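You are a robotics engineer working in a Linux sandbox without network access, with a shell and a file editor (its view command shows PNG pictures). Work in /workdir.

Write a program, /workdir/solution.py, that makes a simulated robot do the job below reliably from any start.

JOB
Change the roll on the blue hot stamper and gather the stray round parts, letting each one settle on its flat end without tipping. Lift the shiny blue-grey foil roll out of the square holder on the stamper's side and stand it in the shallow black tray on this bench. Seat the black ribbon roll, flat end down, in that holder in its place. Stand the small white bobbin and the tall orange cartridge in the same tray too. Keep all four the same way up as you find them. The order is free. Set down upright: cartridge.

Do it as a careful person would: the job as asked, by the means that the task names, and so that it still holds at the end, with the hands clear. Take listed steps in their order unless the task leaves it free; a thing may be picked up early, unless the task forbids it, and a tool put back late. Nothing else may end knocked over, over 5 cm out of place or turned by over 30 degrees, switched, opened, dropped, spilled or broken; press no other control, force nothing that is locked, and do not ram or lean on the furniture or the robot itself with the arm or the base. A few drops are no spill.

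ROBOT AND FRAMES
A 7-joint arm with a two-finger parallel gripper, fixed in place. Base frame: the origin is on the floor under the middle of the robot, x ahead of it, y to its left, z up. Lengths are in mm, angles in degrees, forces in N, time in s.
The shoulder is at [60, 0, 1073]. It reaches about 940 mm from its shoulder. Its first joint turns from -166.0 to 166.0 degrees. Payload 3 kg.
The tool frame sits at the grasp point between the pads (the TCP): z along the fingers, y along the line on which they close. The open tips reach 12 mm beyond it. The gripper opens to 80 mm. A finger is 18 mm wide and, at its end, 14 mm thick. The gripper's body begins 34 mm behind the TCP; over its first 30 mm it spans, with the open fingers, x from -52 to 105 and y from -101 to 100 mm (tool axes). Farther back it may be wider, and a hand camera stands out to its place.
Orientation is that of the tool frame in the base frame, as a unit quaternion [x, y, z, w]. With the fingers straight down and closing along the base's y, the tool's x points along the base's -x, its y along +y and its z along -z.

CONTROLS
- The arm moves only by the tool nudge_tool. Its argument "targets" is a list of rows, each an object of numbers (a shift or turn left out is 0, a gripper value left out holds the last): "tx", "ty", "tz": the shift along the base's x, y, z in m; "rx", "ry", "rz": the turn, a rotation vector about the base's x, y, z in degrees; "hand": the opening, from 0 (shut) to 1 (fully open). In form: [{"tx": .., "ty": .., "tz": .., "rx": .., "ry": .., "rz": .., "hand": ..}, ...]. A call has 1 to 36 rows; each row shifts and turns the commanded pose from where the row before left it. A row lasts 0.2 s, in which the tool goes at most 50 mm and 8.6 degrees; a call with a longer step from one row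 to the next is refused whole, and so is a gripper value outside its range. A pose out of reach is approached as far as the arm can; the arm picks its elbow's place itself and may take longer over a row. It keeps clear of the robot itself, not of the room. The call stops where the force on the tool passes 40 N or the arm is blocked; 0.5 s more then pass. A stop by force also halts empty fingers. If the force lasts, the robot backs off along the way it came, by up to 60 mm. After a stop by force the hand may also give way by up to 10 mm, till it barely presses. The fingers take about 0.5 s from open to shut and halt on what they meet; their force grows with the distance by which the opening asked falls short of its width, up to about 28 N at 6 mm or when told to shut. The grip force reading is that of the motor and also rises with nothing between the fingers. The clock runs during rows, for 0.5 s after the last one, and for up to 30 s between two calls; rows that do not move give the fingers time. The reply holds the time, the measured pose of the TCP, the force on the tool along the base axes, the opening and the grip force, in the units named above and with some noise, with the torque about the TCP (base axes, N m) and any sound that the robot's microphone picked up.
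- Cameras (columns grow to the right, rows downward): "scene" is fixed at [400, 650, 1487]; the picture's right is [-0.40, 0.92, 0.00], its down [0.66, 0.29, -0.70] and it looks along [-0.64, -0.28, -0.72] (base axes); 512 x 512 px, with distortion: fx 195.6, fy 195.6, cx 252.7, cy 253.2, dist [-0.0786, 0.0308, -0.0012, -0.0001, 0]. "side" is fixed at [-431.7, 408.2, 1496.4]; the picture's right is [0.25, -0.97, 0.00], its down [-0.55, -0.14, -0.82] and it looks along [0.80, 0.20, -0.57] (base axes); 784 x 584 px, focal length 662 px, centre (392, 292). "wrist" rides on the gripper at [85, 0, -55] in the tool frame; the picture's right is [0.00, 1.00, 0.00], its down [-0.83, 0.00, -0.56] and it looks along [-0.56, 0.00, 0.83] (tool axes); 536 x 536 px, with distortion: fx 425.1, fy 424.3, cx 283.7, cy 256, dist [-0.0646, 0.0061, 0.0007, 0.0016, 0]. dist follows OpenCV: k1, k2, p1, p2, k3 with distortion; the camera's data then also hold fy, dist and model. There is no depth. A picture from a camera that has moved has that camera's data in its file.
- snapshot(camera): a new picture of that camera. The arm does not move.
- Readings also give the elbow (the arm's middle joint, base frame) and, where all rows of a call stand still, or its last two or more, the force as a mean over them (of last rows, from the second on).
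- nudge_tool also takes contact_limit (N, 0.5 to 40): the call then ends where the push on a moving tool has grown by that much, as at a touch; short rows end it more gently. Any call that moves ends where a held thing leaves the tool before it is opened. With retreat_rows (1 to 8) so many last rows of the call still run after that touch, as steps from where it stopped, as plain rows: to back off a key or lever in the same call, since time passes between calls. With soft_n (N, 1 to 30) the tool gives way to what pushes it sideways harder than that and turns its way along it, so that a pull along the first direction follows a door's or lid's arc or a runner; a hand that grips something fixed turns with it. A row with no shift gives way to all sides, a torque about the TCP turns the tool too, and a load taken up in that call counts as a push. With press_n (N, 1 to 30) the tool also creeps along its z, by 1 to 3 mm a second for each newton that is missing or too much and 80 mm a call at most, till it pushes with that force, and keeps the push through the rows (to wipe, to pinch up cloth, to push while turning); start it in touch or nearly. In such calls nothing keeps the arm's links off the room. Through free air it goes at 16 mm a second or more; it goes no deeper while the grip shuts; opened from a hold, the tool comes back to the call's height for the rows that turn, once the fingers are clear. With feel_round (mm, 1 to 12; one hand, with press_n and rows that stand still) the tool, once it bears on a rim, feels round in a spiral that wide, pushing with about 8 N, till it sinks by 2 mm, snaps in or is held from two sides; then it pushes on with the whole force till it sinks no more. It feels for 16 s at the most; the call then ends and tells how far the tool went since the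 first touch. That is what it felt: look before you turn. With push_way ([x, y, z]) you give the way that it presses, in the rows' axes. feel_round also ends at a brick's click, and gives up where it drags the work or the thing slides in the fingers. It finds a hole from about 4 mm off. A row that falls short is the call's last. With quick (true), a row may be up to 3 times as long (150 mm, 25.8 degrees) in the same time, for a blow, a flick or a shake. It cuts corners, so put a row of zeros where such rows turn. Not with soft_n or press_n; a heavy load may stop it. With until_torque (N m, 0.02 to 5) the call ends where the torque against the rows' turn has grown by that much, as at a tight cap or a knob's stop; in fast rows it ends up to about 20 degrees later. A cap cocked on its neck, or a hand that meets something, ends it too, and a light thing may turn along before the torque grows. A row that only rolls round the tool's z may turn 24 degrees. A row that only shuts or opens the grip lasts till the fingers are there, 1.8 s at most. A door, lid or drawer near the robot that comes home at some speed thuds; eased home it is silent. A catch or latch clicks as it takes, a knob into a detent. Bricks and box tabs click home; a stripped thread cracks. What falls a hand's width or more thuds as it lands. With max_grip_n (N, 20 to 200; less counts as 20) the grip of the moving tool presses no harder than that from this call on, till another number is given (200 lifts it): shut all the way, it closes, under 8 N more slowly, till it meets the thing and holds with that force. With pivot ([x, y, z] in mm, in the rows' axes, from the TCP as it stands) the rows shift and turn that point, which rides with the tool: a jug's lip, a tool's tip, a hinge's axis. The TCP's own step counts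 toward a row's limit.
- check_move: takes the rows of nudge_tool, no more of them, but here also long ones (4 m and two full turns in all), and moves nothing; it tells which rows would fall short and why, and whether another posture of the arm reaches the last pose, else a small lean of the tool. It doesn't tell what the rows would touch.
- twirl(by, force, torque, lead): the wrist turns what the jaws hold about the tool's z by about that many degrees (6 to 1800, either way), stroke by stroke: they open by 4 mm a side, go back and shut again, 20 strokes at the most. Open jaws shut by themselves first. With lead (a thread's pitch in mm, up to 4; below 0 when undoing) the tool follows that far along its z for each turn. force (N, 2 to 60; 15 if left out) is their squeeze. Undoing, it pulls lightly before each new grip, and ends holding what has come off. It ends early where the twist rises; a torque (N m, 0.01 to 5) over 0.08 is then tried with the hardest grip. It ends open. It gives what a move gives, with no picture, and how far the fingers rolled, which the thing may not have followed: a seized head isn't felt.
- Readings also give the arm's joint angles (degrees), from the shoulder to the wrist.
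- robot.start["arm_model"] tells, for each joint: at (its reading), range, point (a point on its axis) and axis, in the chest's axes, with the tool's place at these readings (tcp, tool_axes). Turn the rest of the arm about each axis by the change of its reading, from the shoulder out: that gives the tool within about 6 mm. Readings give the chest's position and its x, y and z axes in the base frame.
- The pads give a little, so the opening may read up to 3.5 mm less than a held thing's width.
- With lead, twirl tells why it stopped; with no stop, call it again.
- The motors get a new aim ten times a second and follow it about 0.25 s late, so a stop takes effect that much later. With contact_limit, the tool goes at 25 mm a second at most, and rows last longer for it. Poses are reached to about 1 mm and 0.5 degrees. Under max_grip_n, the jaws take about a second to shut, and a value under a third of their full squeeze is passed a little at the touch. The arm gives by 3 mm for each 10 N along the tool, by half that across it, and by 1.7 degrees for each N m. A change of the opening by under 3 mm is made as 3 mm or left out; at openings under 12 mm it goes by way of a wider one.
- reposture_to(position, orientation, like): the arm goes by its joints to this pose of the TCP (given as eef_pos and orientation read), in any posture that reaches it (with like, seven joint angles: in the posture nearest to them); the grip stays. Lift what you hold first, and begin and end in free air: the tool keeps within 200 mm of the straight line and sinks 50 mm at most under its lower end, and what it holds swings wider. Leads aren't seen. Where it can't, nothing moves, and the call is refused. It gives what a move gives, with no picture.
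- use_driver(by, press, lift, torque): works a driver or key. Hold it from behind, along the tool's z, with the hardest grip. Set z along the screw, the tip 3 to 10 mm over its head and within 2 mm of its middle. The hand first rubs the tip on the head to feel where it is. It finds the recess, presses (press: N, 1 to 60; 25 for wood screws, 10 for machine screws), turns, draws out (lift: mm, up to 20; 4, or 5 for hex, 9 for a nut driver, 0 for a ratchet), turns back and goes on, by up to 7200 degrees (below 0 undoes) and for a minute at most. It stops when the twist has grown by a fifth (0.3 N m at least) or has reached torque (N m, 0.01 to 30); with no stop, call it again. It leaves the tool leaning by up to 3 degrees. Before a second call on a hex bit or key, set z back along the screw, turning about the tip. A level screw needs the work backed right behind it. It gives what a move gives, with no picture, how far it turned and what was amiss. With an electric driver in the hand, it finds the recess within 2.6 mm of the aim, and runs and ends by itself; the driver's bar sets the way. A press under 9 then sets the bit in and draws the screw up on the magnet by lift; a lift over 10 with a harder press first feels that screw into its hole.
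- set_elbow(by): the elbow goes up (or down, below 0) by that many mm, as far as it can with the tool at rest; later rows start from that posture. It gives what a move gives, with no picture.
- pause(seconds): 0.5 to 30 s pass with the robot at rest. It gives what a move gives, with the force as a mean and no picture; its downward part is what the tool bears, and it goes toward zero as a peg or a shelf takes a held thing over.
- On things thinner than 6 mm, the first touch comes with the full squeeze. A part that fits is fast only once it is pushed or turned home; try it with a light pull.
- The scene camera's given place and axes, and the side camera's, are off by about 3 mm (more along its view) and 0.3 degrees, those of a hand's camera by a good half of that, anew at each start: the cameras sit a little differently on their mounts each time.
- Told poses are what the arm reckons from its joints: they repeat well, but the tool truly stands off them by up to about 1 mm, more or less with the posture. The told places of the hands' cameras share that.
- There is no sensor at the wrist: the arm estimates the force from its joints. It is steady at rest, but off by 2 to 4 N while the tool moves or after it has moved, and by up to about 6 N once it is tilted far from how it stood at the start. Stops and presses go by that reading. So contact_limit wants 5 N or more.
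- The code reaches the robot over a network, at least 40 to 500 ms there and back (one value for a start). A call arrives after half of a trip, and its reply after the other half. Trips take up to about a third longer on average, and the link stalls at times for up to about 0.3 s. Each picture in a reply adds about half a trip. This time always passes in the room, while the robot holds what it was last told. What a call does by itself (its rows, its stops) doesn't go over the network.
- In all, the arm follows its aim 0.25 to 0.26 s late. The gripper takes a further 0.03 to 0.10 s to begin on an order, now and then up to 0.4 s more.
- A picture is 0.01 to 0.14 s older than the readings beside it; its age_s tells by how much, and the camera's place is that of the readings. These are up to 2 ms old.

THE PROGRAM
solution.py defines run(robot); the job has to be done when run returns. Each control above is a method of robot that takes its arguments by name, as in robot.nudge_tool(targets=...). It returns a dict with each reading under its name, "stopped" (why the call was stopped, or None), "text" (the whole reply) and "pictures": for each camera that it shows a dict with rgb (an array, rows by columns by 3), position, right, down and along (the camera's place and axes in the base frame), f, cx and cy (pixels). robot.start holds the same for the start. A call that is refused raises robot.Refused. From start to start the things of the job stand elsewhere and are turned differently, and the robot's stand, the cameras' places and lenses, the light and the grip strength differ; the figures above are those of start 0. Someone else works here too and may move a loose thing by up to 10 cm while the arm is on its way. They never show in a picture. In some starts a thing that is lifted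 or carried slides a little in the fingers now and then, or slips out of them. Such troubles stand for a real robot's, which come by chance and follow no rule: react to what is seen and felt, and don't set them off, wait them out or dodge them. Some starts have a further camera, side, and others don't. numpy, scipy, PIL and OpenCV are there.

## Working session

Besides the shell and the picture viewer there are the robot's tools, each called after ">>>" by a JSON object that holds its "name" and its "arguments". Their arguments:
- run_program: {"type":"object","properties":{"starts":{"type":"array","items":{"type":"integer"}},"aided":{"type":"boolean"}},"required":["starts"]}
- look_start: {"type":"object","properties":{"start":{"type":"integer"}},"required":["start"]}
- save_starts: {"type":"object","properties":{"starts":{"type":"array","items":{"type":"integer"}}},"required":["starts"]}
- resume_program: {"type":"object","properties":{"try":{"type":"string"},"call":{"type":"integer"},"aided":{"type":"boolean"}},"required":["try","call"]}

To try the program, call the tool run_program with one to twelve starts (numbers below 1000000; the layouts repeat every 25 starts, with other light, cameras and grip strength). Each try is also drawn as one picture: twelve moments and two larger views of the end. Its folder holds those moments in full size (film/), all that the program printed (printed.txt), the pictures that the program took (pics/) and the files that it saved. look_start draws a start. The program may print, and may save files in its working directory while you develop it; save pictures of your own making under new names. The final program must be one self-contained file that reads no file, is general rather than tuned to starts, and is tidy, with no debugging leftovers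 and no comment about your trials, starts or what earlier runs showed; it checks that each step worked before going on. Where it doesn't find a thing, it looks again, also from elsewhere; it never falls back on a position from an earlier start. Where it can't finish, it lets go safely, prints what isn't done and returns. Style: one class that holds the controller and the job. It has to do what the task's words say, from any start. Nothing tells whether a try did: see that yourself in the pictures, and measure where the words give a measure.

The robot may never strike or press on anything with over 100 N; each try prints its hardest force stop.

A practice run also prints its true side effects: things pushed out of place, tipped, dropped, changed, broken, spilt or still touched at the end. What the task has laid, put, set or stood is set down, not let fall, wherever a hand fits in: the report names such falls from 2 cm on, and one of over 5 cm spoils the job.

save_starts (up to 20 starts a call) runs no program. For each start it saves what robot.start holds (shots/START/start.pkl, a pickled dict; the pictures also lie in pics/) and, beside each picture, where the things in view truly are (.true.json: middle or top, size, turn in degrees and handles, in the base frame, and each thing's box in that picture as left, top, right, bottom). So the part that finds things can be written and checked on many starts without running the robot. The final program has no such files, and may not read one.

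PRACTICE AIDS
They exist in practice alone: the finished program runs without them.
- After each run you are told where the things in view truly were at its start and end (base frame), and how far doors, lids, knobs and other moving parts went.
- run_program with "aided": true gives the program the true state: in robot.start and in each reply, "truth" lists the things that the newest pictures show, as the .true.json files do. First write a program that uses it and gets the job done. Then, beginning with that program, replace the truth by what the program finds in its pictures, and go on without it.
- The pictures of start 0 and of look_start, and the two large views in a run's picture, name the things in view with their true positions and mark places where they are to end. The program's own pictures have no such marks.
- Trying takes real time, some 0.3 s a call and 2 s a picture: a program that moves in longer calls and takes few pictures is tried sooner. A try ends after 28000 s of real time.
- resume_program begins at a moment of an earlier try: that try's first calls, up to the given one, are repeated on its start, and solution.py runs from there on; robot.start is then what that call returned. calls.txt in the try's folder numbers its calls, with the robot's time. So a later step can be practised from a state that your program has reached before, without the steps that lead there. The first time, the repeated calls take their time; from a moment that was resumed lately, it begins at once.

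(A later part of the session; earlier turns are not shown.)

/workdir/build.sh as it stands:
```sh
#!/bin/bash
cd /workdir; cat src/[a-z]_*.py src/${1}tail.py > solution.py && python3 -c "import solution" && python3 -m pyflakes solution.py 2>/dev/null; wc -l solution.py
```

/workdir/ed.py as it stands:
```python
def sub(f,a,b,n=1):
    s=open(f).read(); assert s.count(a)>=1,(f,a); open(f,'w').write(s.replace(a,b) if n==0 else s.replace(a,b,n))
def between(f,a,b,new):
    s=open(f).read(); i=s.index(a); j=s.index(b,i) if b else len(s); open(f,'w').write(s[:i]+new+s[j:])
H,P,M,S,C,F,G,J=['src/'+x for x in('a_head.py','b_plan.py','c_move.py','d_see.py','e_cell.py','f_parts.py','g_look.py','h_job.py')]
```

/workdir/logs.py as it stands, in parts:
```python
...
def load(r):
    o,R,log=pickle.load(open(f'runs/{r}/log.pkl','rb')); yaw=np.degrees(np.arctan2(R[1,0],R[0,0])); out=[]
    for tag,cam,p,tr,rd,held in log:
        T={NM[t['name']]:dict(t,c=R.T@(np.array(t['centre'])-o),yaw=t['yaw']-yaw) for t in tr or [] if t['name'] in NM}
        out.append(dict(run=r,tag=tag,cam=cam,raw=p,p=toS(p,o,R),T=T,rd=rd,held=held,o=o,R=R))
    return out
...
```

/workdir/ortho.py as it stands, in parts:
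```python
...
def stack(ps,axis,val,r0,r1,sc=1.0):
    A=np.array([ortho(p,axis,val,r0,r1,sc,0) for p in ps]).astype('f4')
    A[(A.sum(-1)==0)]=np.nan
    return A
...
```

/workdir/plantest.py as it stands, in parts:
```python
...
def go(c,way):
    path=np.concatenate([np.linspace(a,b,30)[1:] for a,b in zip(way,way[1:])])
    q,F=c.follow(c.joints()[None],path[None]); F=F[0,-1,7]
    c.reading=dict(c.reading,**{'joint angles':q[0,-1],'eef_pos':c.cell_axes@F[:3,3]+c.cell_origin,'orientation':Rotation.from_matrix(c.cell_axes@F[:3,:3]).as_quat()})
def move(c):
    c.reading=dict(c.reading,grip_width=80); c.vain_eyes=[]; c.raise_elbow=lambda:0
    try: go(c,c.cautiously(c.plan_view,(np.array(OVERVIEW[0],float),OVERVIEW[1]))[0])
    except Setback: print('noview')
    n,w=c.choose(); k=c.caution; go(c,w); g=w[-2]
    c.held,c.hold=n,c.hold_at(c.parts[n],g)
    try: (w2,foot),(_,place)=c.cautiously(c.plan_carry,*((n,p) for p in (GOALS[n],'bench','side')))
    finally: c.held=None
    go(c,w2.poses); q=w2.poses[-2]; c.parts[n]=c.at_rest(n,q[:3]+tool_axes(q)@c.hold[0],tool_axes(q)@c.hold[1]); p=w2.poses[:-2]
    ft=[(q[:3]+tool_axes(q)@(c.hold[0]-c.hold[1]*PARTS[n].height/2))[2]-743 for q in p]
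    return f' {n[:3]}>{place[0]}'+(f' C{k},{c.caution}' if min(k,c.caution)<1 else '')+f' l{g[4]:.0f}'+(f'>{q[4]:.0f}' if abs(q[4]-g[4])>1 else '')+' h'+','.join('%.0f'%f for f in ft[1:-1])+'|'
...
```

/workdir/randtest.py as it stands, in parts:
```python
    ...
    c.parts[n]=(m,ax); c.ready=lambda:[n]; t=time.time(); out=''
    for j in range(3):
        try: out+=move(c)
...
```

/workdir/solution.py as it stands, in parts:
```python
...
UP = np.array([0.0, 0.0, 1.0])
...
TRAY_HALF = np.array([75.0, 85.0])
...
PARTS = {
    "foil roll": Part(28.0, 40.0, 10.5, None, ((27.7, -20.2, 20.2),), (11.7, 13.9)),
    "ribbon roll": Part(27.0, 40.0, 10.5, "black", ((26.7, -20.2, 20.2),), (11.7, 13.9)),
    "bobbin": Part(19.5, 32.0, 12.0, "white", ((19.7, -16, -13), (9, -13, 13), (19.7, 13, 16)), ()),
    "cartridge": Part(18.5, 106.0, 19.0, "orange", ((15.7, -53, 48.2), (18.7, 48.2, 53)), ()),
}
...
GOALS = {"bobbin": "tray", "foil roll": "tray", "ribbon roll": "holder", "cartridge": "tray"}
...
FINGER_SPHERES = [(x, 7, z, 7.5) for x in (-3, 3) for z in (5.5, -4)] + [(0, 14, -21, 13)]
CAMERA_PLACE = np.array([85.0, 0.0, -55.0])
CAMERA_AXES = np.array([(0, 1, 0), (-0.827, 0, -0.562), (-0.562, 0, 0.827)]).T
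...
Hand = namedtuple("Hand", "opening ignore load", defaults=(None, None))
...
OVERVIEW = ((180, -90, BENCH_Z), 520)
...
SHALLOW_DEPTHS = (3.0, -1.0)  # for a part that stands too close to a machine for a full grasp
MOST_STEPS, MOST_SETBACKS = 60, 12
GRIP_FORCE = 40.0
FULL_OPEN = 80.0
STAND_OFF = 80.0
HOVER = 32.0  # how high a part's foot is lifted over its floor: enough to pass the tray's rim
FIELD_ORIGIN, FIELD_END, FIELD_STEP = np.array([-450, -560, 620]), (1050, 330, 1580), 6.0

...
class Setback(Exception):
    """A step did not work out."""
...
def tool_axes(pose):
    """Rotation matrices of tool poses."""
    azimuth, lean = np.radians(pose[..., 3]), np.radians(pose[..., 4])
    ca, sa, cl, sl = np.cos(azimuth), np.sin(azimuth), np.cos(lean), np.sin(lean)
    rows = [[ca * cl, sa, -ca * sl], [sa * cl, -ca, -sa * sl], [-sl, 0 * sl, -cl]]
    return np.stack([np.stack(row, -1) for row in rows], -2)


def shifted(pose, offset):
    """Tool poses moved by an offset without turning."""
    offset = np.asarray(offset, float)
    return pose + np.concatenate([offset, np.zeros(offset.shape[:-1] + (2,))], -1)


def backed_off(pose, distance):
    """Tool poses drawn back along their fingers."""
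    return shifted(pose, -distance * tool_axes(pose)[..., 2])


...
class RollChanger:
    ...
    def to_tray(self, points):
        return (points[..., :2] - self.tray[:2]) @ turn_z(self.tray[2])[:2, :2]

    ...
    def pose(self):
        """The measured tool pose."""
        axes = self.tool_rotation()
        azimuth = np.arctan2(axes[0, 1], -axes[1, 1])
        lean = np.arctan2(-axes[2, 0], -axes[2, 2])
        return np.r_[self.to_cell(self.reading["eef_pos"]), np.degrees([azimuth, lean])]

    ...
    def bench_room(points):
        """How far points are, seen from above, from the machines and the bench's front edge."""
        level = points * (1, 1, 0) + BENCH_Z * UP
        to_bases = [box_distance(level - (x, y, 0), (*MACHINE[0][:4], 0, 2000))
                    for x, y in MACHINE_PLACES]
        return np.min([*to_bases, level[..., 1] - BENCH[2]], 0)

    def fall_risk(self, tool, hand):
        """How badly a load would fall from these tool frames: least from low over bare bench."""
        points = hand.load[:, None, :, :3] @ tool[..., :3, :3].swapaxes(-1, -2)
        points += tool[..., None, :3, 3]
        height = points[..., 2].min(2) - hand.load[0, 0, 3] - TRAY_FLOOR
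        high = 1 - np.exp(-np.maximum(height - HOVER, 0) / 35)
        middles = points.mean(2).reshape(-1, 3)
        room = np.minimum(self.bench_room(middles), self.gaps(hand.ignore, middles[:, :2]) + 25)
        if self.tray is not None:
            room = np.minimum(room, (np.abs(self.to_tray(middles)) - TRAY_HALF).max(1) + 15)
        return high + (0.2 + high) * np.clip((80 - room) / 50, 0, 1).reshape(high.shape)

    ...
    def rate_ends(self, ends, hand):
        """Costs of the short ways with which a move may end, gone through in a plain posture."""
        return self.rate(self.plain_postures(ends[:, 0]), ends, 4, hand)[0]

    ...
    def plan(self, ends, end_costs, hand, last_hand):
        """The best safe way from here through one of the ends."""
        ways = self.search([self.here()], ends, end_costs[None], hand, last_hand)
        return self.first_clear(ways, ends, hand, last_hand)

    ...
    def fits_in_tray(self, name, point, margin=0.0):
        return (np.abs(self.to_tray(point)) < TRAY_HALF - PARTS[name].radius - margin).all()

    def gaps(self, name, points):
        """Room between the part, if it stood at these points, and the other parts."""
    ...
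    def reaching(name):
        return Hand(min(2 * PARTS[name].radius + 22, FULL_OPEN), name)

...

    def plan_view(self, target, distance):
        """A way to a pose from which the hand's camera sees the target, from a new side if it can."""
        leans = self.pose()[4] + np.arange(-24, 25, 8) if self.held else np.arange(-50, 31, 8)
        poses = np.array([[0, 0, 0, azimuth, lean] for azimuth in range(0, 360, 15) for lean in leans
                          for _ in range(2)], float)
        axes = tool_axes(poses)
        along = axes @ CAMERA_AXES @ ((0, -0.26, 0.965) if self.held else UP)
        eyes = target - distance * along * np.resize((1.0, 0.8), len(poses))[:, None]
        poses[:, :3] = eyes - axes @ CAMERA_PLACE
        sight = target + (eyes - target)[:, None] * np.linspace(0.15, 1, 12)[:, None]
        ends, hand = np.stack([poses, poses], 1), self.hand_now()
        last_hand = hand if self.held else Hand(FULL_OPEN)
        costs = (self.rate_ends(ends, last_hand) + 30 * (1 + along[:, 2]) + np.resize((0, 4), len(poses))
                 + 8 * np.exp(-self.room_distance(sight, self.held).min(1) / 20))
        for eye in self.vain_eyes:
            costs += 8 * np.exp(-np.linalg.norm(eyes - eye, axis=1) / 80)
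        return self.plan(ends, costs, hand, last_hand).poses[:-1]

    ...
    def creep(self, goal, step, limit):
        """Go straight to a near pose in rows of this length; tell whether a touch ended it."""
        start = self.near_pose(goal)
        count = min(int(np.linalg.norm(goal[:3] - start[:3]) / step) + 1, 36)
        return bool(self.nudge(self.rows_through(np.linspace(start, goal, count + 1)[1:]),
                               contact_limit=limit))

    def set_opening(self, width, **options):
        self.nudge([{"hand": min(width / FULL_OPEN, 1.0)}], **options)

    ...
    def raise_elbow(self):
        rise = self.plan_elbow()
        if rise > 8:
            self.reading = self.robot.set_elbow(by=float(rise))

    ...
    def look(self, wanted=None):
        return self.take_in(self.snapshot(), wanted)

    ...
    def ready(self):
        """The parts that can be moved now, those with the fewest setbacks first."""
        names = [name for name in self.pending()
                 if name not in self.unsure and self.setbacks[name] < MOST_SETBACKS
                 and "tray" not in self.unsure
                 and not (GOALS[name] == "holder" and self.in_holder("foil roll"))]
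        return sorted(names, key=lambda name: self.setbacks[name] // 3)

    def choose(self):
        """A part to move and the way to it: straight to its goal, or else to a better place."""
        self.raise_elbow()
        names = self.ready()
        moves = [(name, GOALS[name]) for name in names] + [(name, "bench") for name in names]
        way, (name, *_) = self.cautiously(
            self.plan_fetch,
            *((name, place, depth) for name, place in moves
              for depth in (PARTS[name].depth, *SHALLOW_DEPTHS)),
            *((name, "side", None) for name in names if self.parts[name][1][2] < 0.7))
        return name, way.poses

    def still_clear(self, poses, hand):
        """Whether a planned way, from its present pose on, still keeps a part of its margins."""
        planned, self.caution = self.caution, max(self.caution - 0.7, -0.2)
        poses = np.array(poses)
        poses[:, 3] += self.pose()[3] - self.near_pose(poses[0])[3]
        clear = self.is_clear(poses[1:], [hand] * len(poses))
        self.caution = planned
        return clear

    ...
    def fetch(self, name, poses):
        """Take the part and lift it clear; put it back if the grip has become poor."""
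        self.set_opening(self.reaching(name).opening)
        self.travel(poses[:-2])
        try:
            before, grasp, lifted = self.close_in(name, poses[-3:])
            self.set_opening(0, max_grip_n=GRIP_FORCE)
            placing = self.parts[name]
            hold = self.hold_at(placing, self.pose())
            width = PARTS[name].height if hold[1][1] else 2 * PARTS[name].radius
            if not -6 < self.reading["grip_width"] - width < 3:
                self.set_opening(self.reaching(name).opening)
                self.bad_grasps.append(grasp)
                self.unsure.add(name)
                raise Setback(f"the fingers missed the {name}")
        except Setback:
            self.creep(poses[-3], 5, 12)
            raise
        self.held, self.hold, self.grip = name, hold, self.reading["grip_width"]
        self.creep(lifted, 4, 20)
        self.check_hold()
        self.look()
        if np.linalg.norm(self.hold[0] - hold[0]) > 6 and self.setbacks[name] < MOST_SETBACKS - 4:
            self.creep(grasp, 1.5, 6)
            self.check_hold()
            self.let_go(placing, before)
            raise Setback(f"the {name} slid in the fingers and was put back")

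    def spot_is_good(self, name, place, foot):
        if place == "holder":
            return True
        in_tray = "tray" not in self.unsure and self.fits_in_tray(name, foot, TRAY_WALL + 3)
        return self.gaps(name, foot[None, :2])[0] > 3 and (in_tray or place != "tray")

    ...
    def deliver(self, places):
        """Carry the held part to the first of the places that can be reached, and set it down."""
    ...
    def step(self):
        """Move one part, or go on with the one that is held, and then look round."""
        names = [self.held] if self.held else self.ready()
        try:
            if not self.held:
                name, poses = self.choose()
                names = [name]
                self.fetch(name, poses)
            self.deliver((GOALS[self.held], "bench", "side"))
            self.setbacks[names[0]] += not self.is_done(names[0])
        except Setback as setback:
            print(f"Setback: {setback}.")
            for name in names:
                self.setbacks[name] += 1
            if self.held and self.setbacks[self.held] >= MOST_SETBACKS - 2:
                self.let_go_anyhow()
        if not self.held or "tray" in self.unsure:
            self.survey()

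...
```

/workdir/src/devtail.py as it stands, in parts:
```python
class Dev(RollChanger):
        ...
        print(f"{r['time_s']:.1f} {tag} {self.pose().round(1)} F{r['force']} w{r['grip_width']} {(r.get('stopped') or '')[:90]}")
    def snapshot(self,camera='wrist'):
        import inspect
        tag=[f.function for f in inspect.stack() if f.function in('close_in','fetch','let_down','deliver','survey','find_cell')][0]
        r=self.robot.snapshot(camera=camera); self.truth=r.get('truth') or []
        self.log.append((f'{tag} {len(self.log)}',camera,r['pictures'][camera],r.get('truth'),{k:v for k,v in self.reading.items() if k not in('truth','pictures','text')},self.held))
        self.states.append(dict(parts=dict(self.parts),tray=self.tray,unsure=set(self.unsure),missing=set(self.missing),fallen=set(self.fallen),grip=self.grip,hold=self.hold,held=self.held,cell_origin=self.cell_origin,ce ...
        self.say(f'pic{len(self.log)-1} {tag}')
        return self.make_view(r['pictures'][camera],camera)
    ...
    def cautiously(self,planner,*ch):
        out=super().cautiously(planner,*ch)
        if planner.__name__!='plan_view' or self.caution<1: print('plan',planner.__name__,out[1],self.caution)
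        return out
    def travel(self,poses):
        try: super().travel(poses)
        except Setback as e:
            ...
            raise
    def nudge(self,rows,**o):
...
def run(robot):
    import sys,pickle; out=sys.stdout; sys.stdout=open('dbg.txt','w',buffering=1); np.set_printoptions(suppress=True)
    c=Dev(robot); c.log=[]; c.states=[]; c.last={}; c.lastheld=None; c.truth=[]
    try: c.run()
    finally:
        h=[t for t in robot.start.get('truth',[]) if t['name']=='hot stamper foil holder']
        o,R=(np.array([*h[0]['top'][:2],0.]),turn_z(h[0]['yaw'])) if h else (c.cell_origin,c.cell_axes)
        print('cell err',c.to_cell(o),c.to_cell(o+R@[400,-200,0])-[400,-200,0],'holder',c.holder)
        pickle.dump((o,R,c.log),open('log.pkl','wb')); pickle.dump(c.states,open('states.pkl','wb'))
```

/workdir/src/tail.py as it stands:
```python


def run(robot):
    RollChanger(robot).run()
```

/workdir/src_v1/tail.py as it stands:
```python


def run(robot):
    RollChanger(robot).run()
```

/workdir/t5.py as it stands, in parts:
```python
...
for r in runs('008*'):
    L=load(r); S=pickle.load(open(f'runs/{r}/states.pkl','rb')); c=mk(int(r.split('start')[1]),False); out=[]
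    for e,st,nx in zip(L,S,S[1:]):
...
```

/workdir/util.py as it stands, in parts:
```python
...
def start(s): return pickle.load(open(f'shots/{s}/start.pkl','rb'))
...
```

View /workdir/runs/015_start42/film.png

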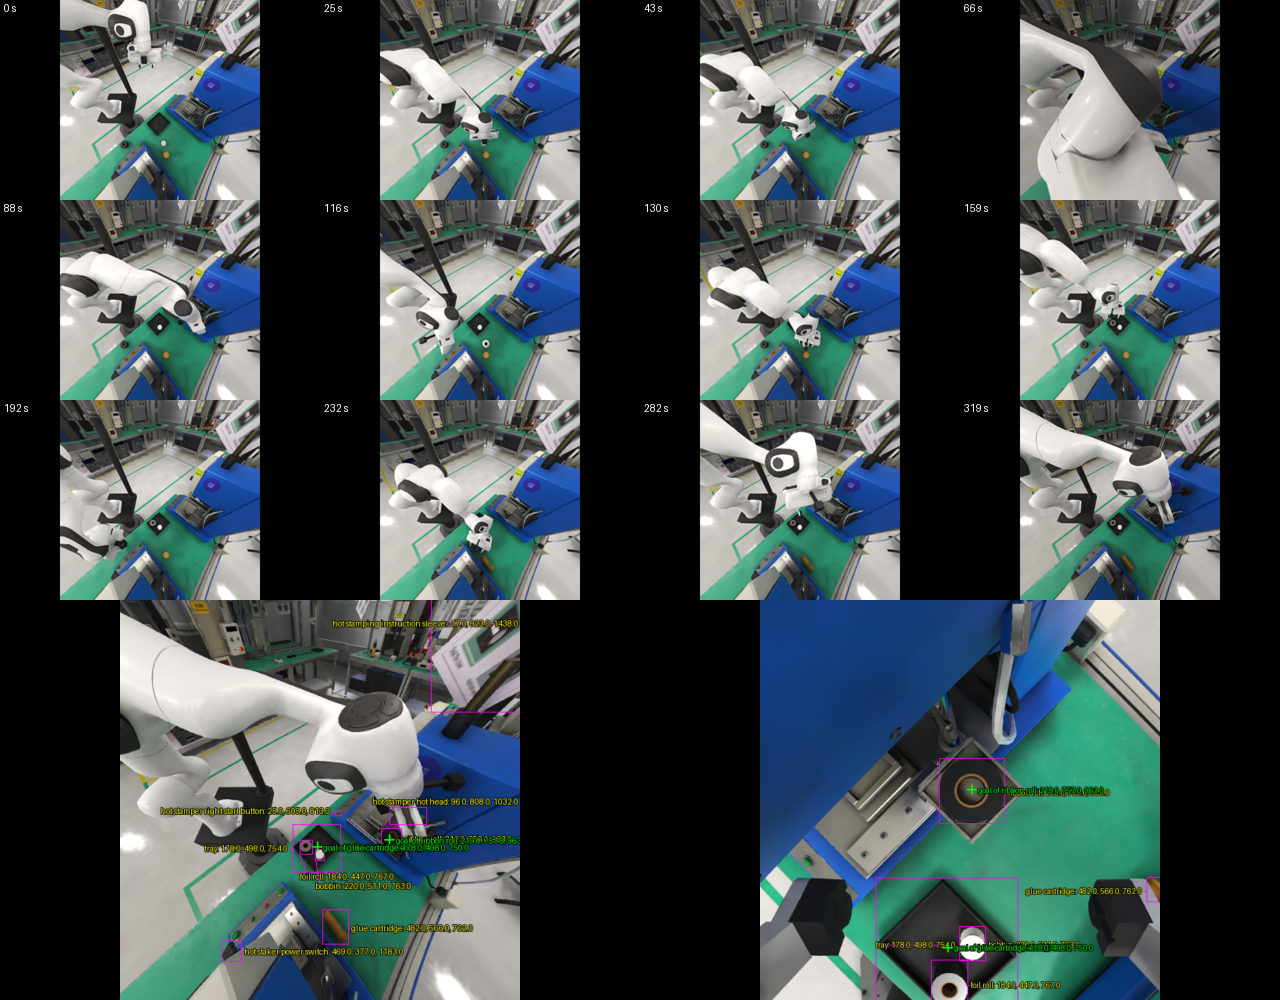

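```bash
cd /workdir && cat > /tmp/e.py <<'E'
import sys; sys.path.insert(0,'/workdir')
from ed import *
sub(H,'''CAMERA_PLACE =''','''FINGER_CORNER = np.array([9.0, 0.0, 9.35])
CAMERA_PLACE =''')
sub(H,'''STAND_OFF = 80.0
''','''STAND_OFF = 80.0
ROLL_STROKE = 44.0
''')
between(P,'        middles = points.mean(2).reshape(-1, 3)','        return high +','''        room = self.open_room(hand.ignore, points.mean(2).reshape(-1, 3))
''')
sub(P,'''    def fall_risk(self''','''    def open_room(self, name, points):
        """How much bare bench a part would have round it at these points."""
        room = np.minimum(self.bench_room(points), self.gaps(name, points[:, :2]) + 25)
        return np.minimum(room, (np.abs(self.to_tray(points)) - TRAY_HALF).max(1) + 15)

    def fall_risk(self''')
sub(P,'''    def plan_view(self''','''    def plan_roll(self, name):
        """A way that sets the shut fingertips on a lying part and rolls it toward open bench."""
        middle, axis = self.parts[name]
        sides = np.outer((1, -1), np.cross(UP, axis)) / np.hypot(*axis[:2])
        goals, inside = middle + ROLL_STROKE * sides, self.fits_in_tray(name, middle)
        hub = self.tray[:2] if inside else OVERVIEW[0][:2]
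        merits = -np.linalg.norm(goals[:, :2] - hub, axis=1)
        ahead = sides[np.argmax(merits + (0 if inside else 3) * self.open_room(name, goals))]
        poses = np.array([[*middle, azimuth, lean] for azimuth in range(0, 360, 15)
                          for lean in range(-55, 56, 10)])
        corners = FINGER_CORNER * np.c_[np.sign(poses[:, 4]), np.ones((len(poses), 2))]
        poses = shifted(poses, PARTS[name].radius * UP - 8 * ahead
                        - np.einsum("nij,nj->ni", tool_axes(poses), corners))
        ends = np.stack([shifted(backed_off(poses, 30), 15 * UP), poses,
                         shifted(poses, ROLL_STROKE * ahead)], 1)
        last_hand = Hand(0.0, name)
        costs = self.rate_ends(ends, last_hand) + (poses[:, 4] / 42) ** 2
        return self.plan(ends, costs, Hand(self.reaching(name).opening), last_hand)

    def plan_view(self''')
between(J,'    def choose(self):','    def still_clear','''    def choose(self, names):
        """What to do with which part, and the way to it.

        A part goes straight to its goal if it can. Else it is stood or laid in a better place,
        or rolled out of a corner.
        """
        moves = [(name, GOALS[name]) for name in names] + [(name, "bench") for name in names]
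        lying = [name for name in names if self.parts[name][1][2] < 0.7]
        try:
            way, (name, *_) = self.cautiously(
                self.plan_fetch,
                *((name, place, depth) for name, place in moves
                  for depth in (PARTS[name].depth, *SHALLOW_DEPTHS)),
                *((name, "side", None) for name in lying))
            return self.fetch, name, way.poses
        except Setback:
            if not lying:
                raise
        way, (name,) = self.cautiously(self.plan_roll, *((name,) for name in lying))
        return self.roll, name, way.poses

''')
sub(J,'''    def spot_is_good(''','''    def roll(self, name, poses):
        """Press lightly on a lying part with the fingertips and draw them across it."""
        middle, axis = self.parts[name]
        stroke = (poses[-1] - poses[-2])[:3]
        self.set_opening(self.reaching(name).opening)
        self.travel(poses[:-2])
        seen = self.look(name)
        shift = (self.parts[name][0] - middle) * (1, 1, 0)
        self.unsure.add(name)
        if not seen or np.linalg.norm(shift) > 8:
            raise Setback(f"the {name} is not where it was")
        self.set_opening(0, max_grip_n=GRIP_FORCE)
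        touched = (self.creep(shifted(poses[-2], shift + 6 * UP), 4, 8)
                   or self.creep(shifted(poses[-2], shift - 8 * UP), 1.0, 6))
        if touched and self.pose()[2] < poses[-2][2] + 5:
            self.nudge([{"tz": -0.001}])
            self.creep(shifted(self.pose(), stroke), 2, 20)
            self.parts[name] = (middle + shift + stroke / 2, axis)
        self.creep(shifted(self.pose(), (poses[-3] - poses[-2])[:3]), 5, 20)

    def spot_is_good(''')
between(J,'                name, poses = self.choose()','            self.setbacks[names[0]] +=','''                self.raise_elbow()
                action, name, poses = self.choose(names)
                names = [name]
                action(name, poses)
            if self.held:
                self.deliver((GOALS[self.held], "bench", "side"))
''')
sub(J,'''        self.set_opening(self.reaching(name).opening)
        self.travel(poses[:-2])
        try:
            before''','''        self.set_opening(self.reaching(name).opening)
        self.bad_grasps.append(poses[-2])
        self.travel(poses[:-2])
        self.bad_grasps.pop()
        try:
            before''')
sub(H,'MOST_STEPS, MOST_SETBACKS = 60, 12','MOST_STEPS, MOST_SETBACKS = 70, 20')
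sub('plantest.py','n,w=c.choose(); k=c.caution; go(c,w); g=w[-2]','''act,n,w=c.choose(c.ready()); k=c.caution; go(c,w); g=w[-2]
    if act==c.roll:
        c.parts[n]=(c.parts[n][0]+(w[-1]-w[-2])[:3]/2,c.parts[n][1]); go(c,[w[-1],w[-1]+w[-3]-w[-2]]); return f' roll{k}/{g[4]:.0f}' ''')
sub('randtest.py','for j in range(3):','for j in range(9):')
sub('src/devtail.py',"in('close_in','fetch',","in('close_in','fetch','roll',")
E
python3 /tmp/e.py && cat > res.py <<'E'
"""res.py RUN PIC : build a solution.py that goes on from the state at that picture; prints the call number"""
import sys,pickle,re,subprocess
r,i=sys.argv[1],int(sys.argv[2])
st=pickle.load(open(f'runs/{r}/states.pkl','rb'))[i]; s0=pickle.load(open('shots/0/start.pkl','rb'))
rd=pickle.load(open(f'runs/{r}/log.pkl','rb'))[2][i][4]
subprocess.run('./build.sh dev',shell=True)
s=open('solution.py').read()
s=s.replace("    c=Dev(robot);",f"    rd,st=pickle.loads(bytes.fromhex('{pickle.dumps((dict(rd,arm_model=s0['arm_model']),st)).hex()}')); robot.start.update(rd)\n    c=Dev(robot); c.__dict__.update(st); c.find_cell=lambda:c.unsure.add('tray');")
open('solution.py','w').write(s)
print([l for l in open(f'runs/{r}/calls.txt') if 'snapshot' in l][i])
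E
python3 res.py 015_start42 49
```

```text
1746 solution.py
127 275.8 s snapshot
```

```bash
cd /workdir && ls && wc -l src/*.py && cat build.sh && cat res.py
```

```text
build.sh
caltest.py
cellov.py
celltest.py
chk.sh
dev.py
ed.py
explore_base.py
geom.py
heat.py
heat2.py
inhand.py
kin.py
logs.py
model.py
mont.py
ortho.py
ov.py
parttest.py
pics
plantest.py
plot.py
randtest.py
replay.py
res.py
runs
seams.py
shots
solution.py
src
src_v1
start0
summ.py
summ2.py
t1.py
t2.py
t3.py
t4.py
t5.py
t6.py
util.py
why.py
  209 src/a_head.py
  556 src/b_plan.py
   69 src/c_move.py
  152 src/d_see.py
   51 src/devtail.py
   90 src/e_cell.py
  212 src/f_parts.py
  162 src/g_look.py
  245 src/h_job.py
    4 src/tail.py
 1750 total
#!/bin/bash
cd /workdir; cat src/[a-z]_*.py src/${1}tail.py > solution.py && python3 -c "import solution" && python3 -m pyflakes solution.py 2>/dev/null; wc -l solution.py
"""res.py RUN PIC : build a solution.py that goes on from the state at that picture; prints the call number"""
import sys,pickle,re,subprocess
r,i=sys.argv[1],int(sys.argv[2])
st=pickle.load(open(f'runs/{r}/states.pkl','rb'))[i]; s0=pickle.load(open('shots/0/start.pkl','rb'))
rd=pickle.load(open(f'runs/{r}/log.pkl','rb'))[2][i][4]
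subprocess.run('./build.sh dev',shell=True)
s=open('solution.py').read()
s=s.replace("    c=Dev(robot);",f"    rd,st=pickle.loads(bytes.fromhex('{pickle.dumps((dict(rd,arm_model=s0['arm_model']),st)).hex()}')); robot.start.update(rd)\n    c=Dev(robot); c.__dict__.update(st); c.find_cell=lambda:c.unsure.add('tray');")
open('solution.py','w').write(s)
print([l for l in open(f'runs/{r}/calls.txt') if 'snapshot' in l][i])
```

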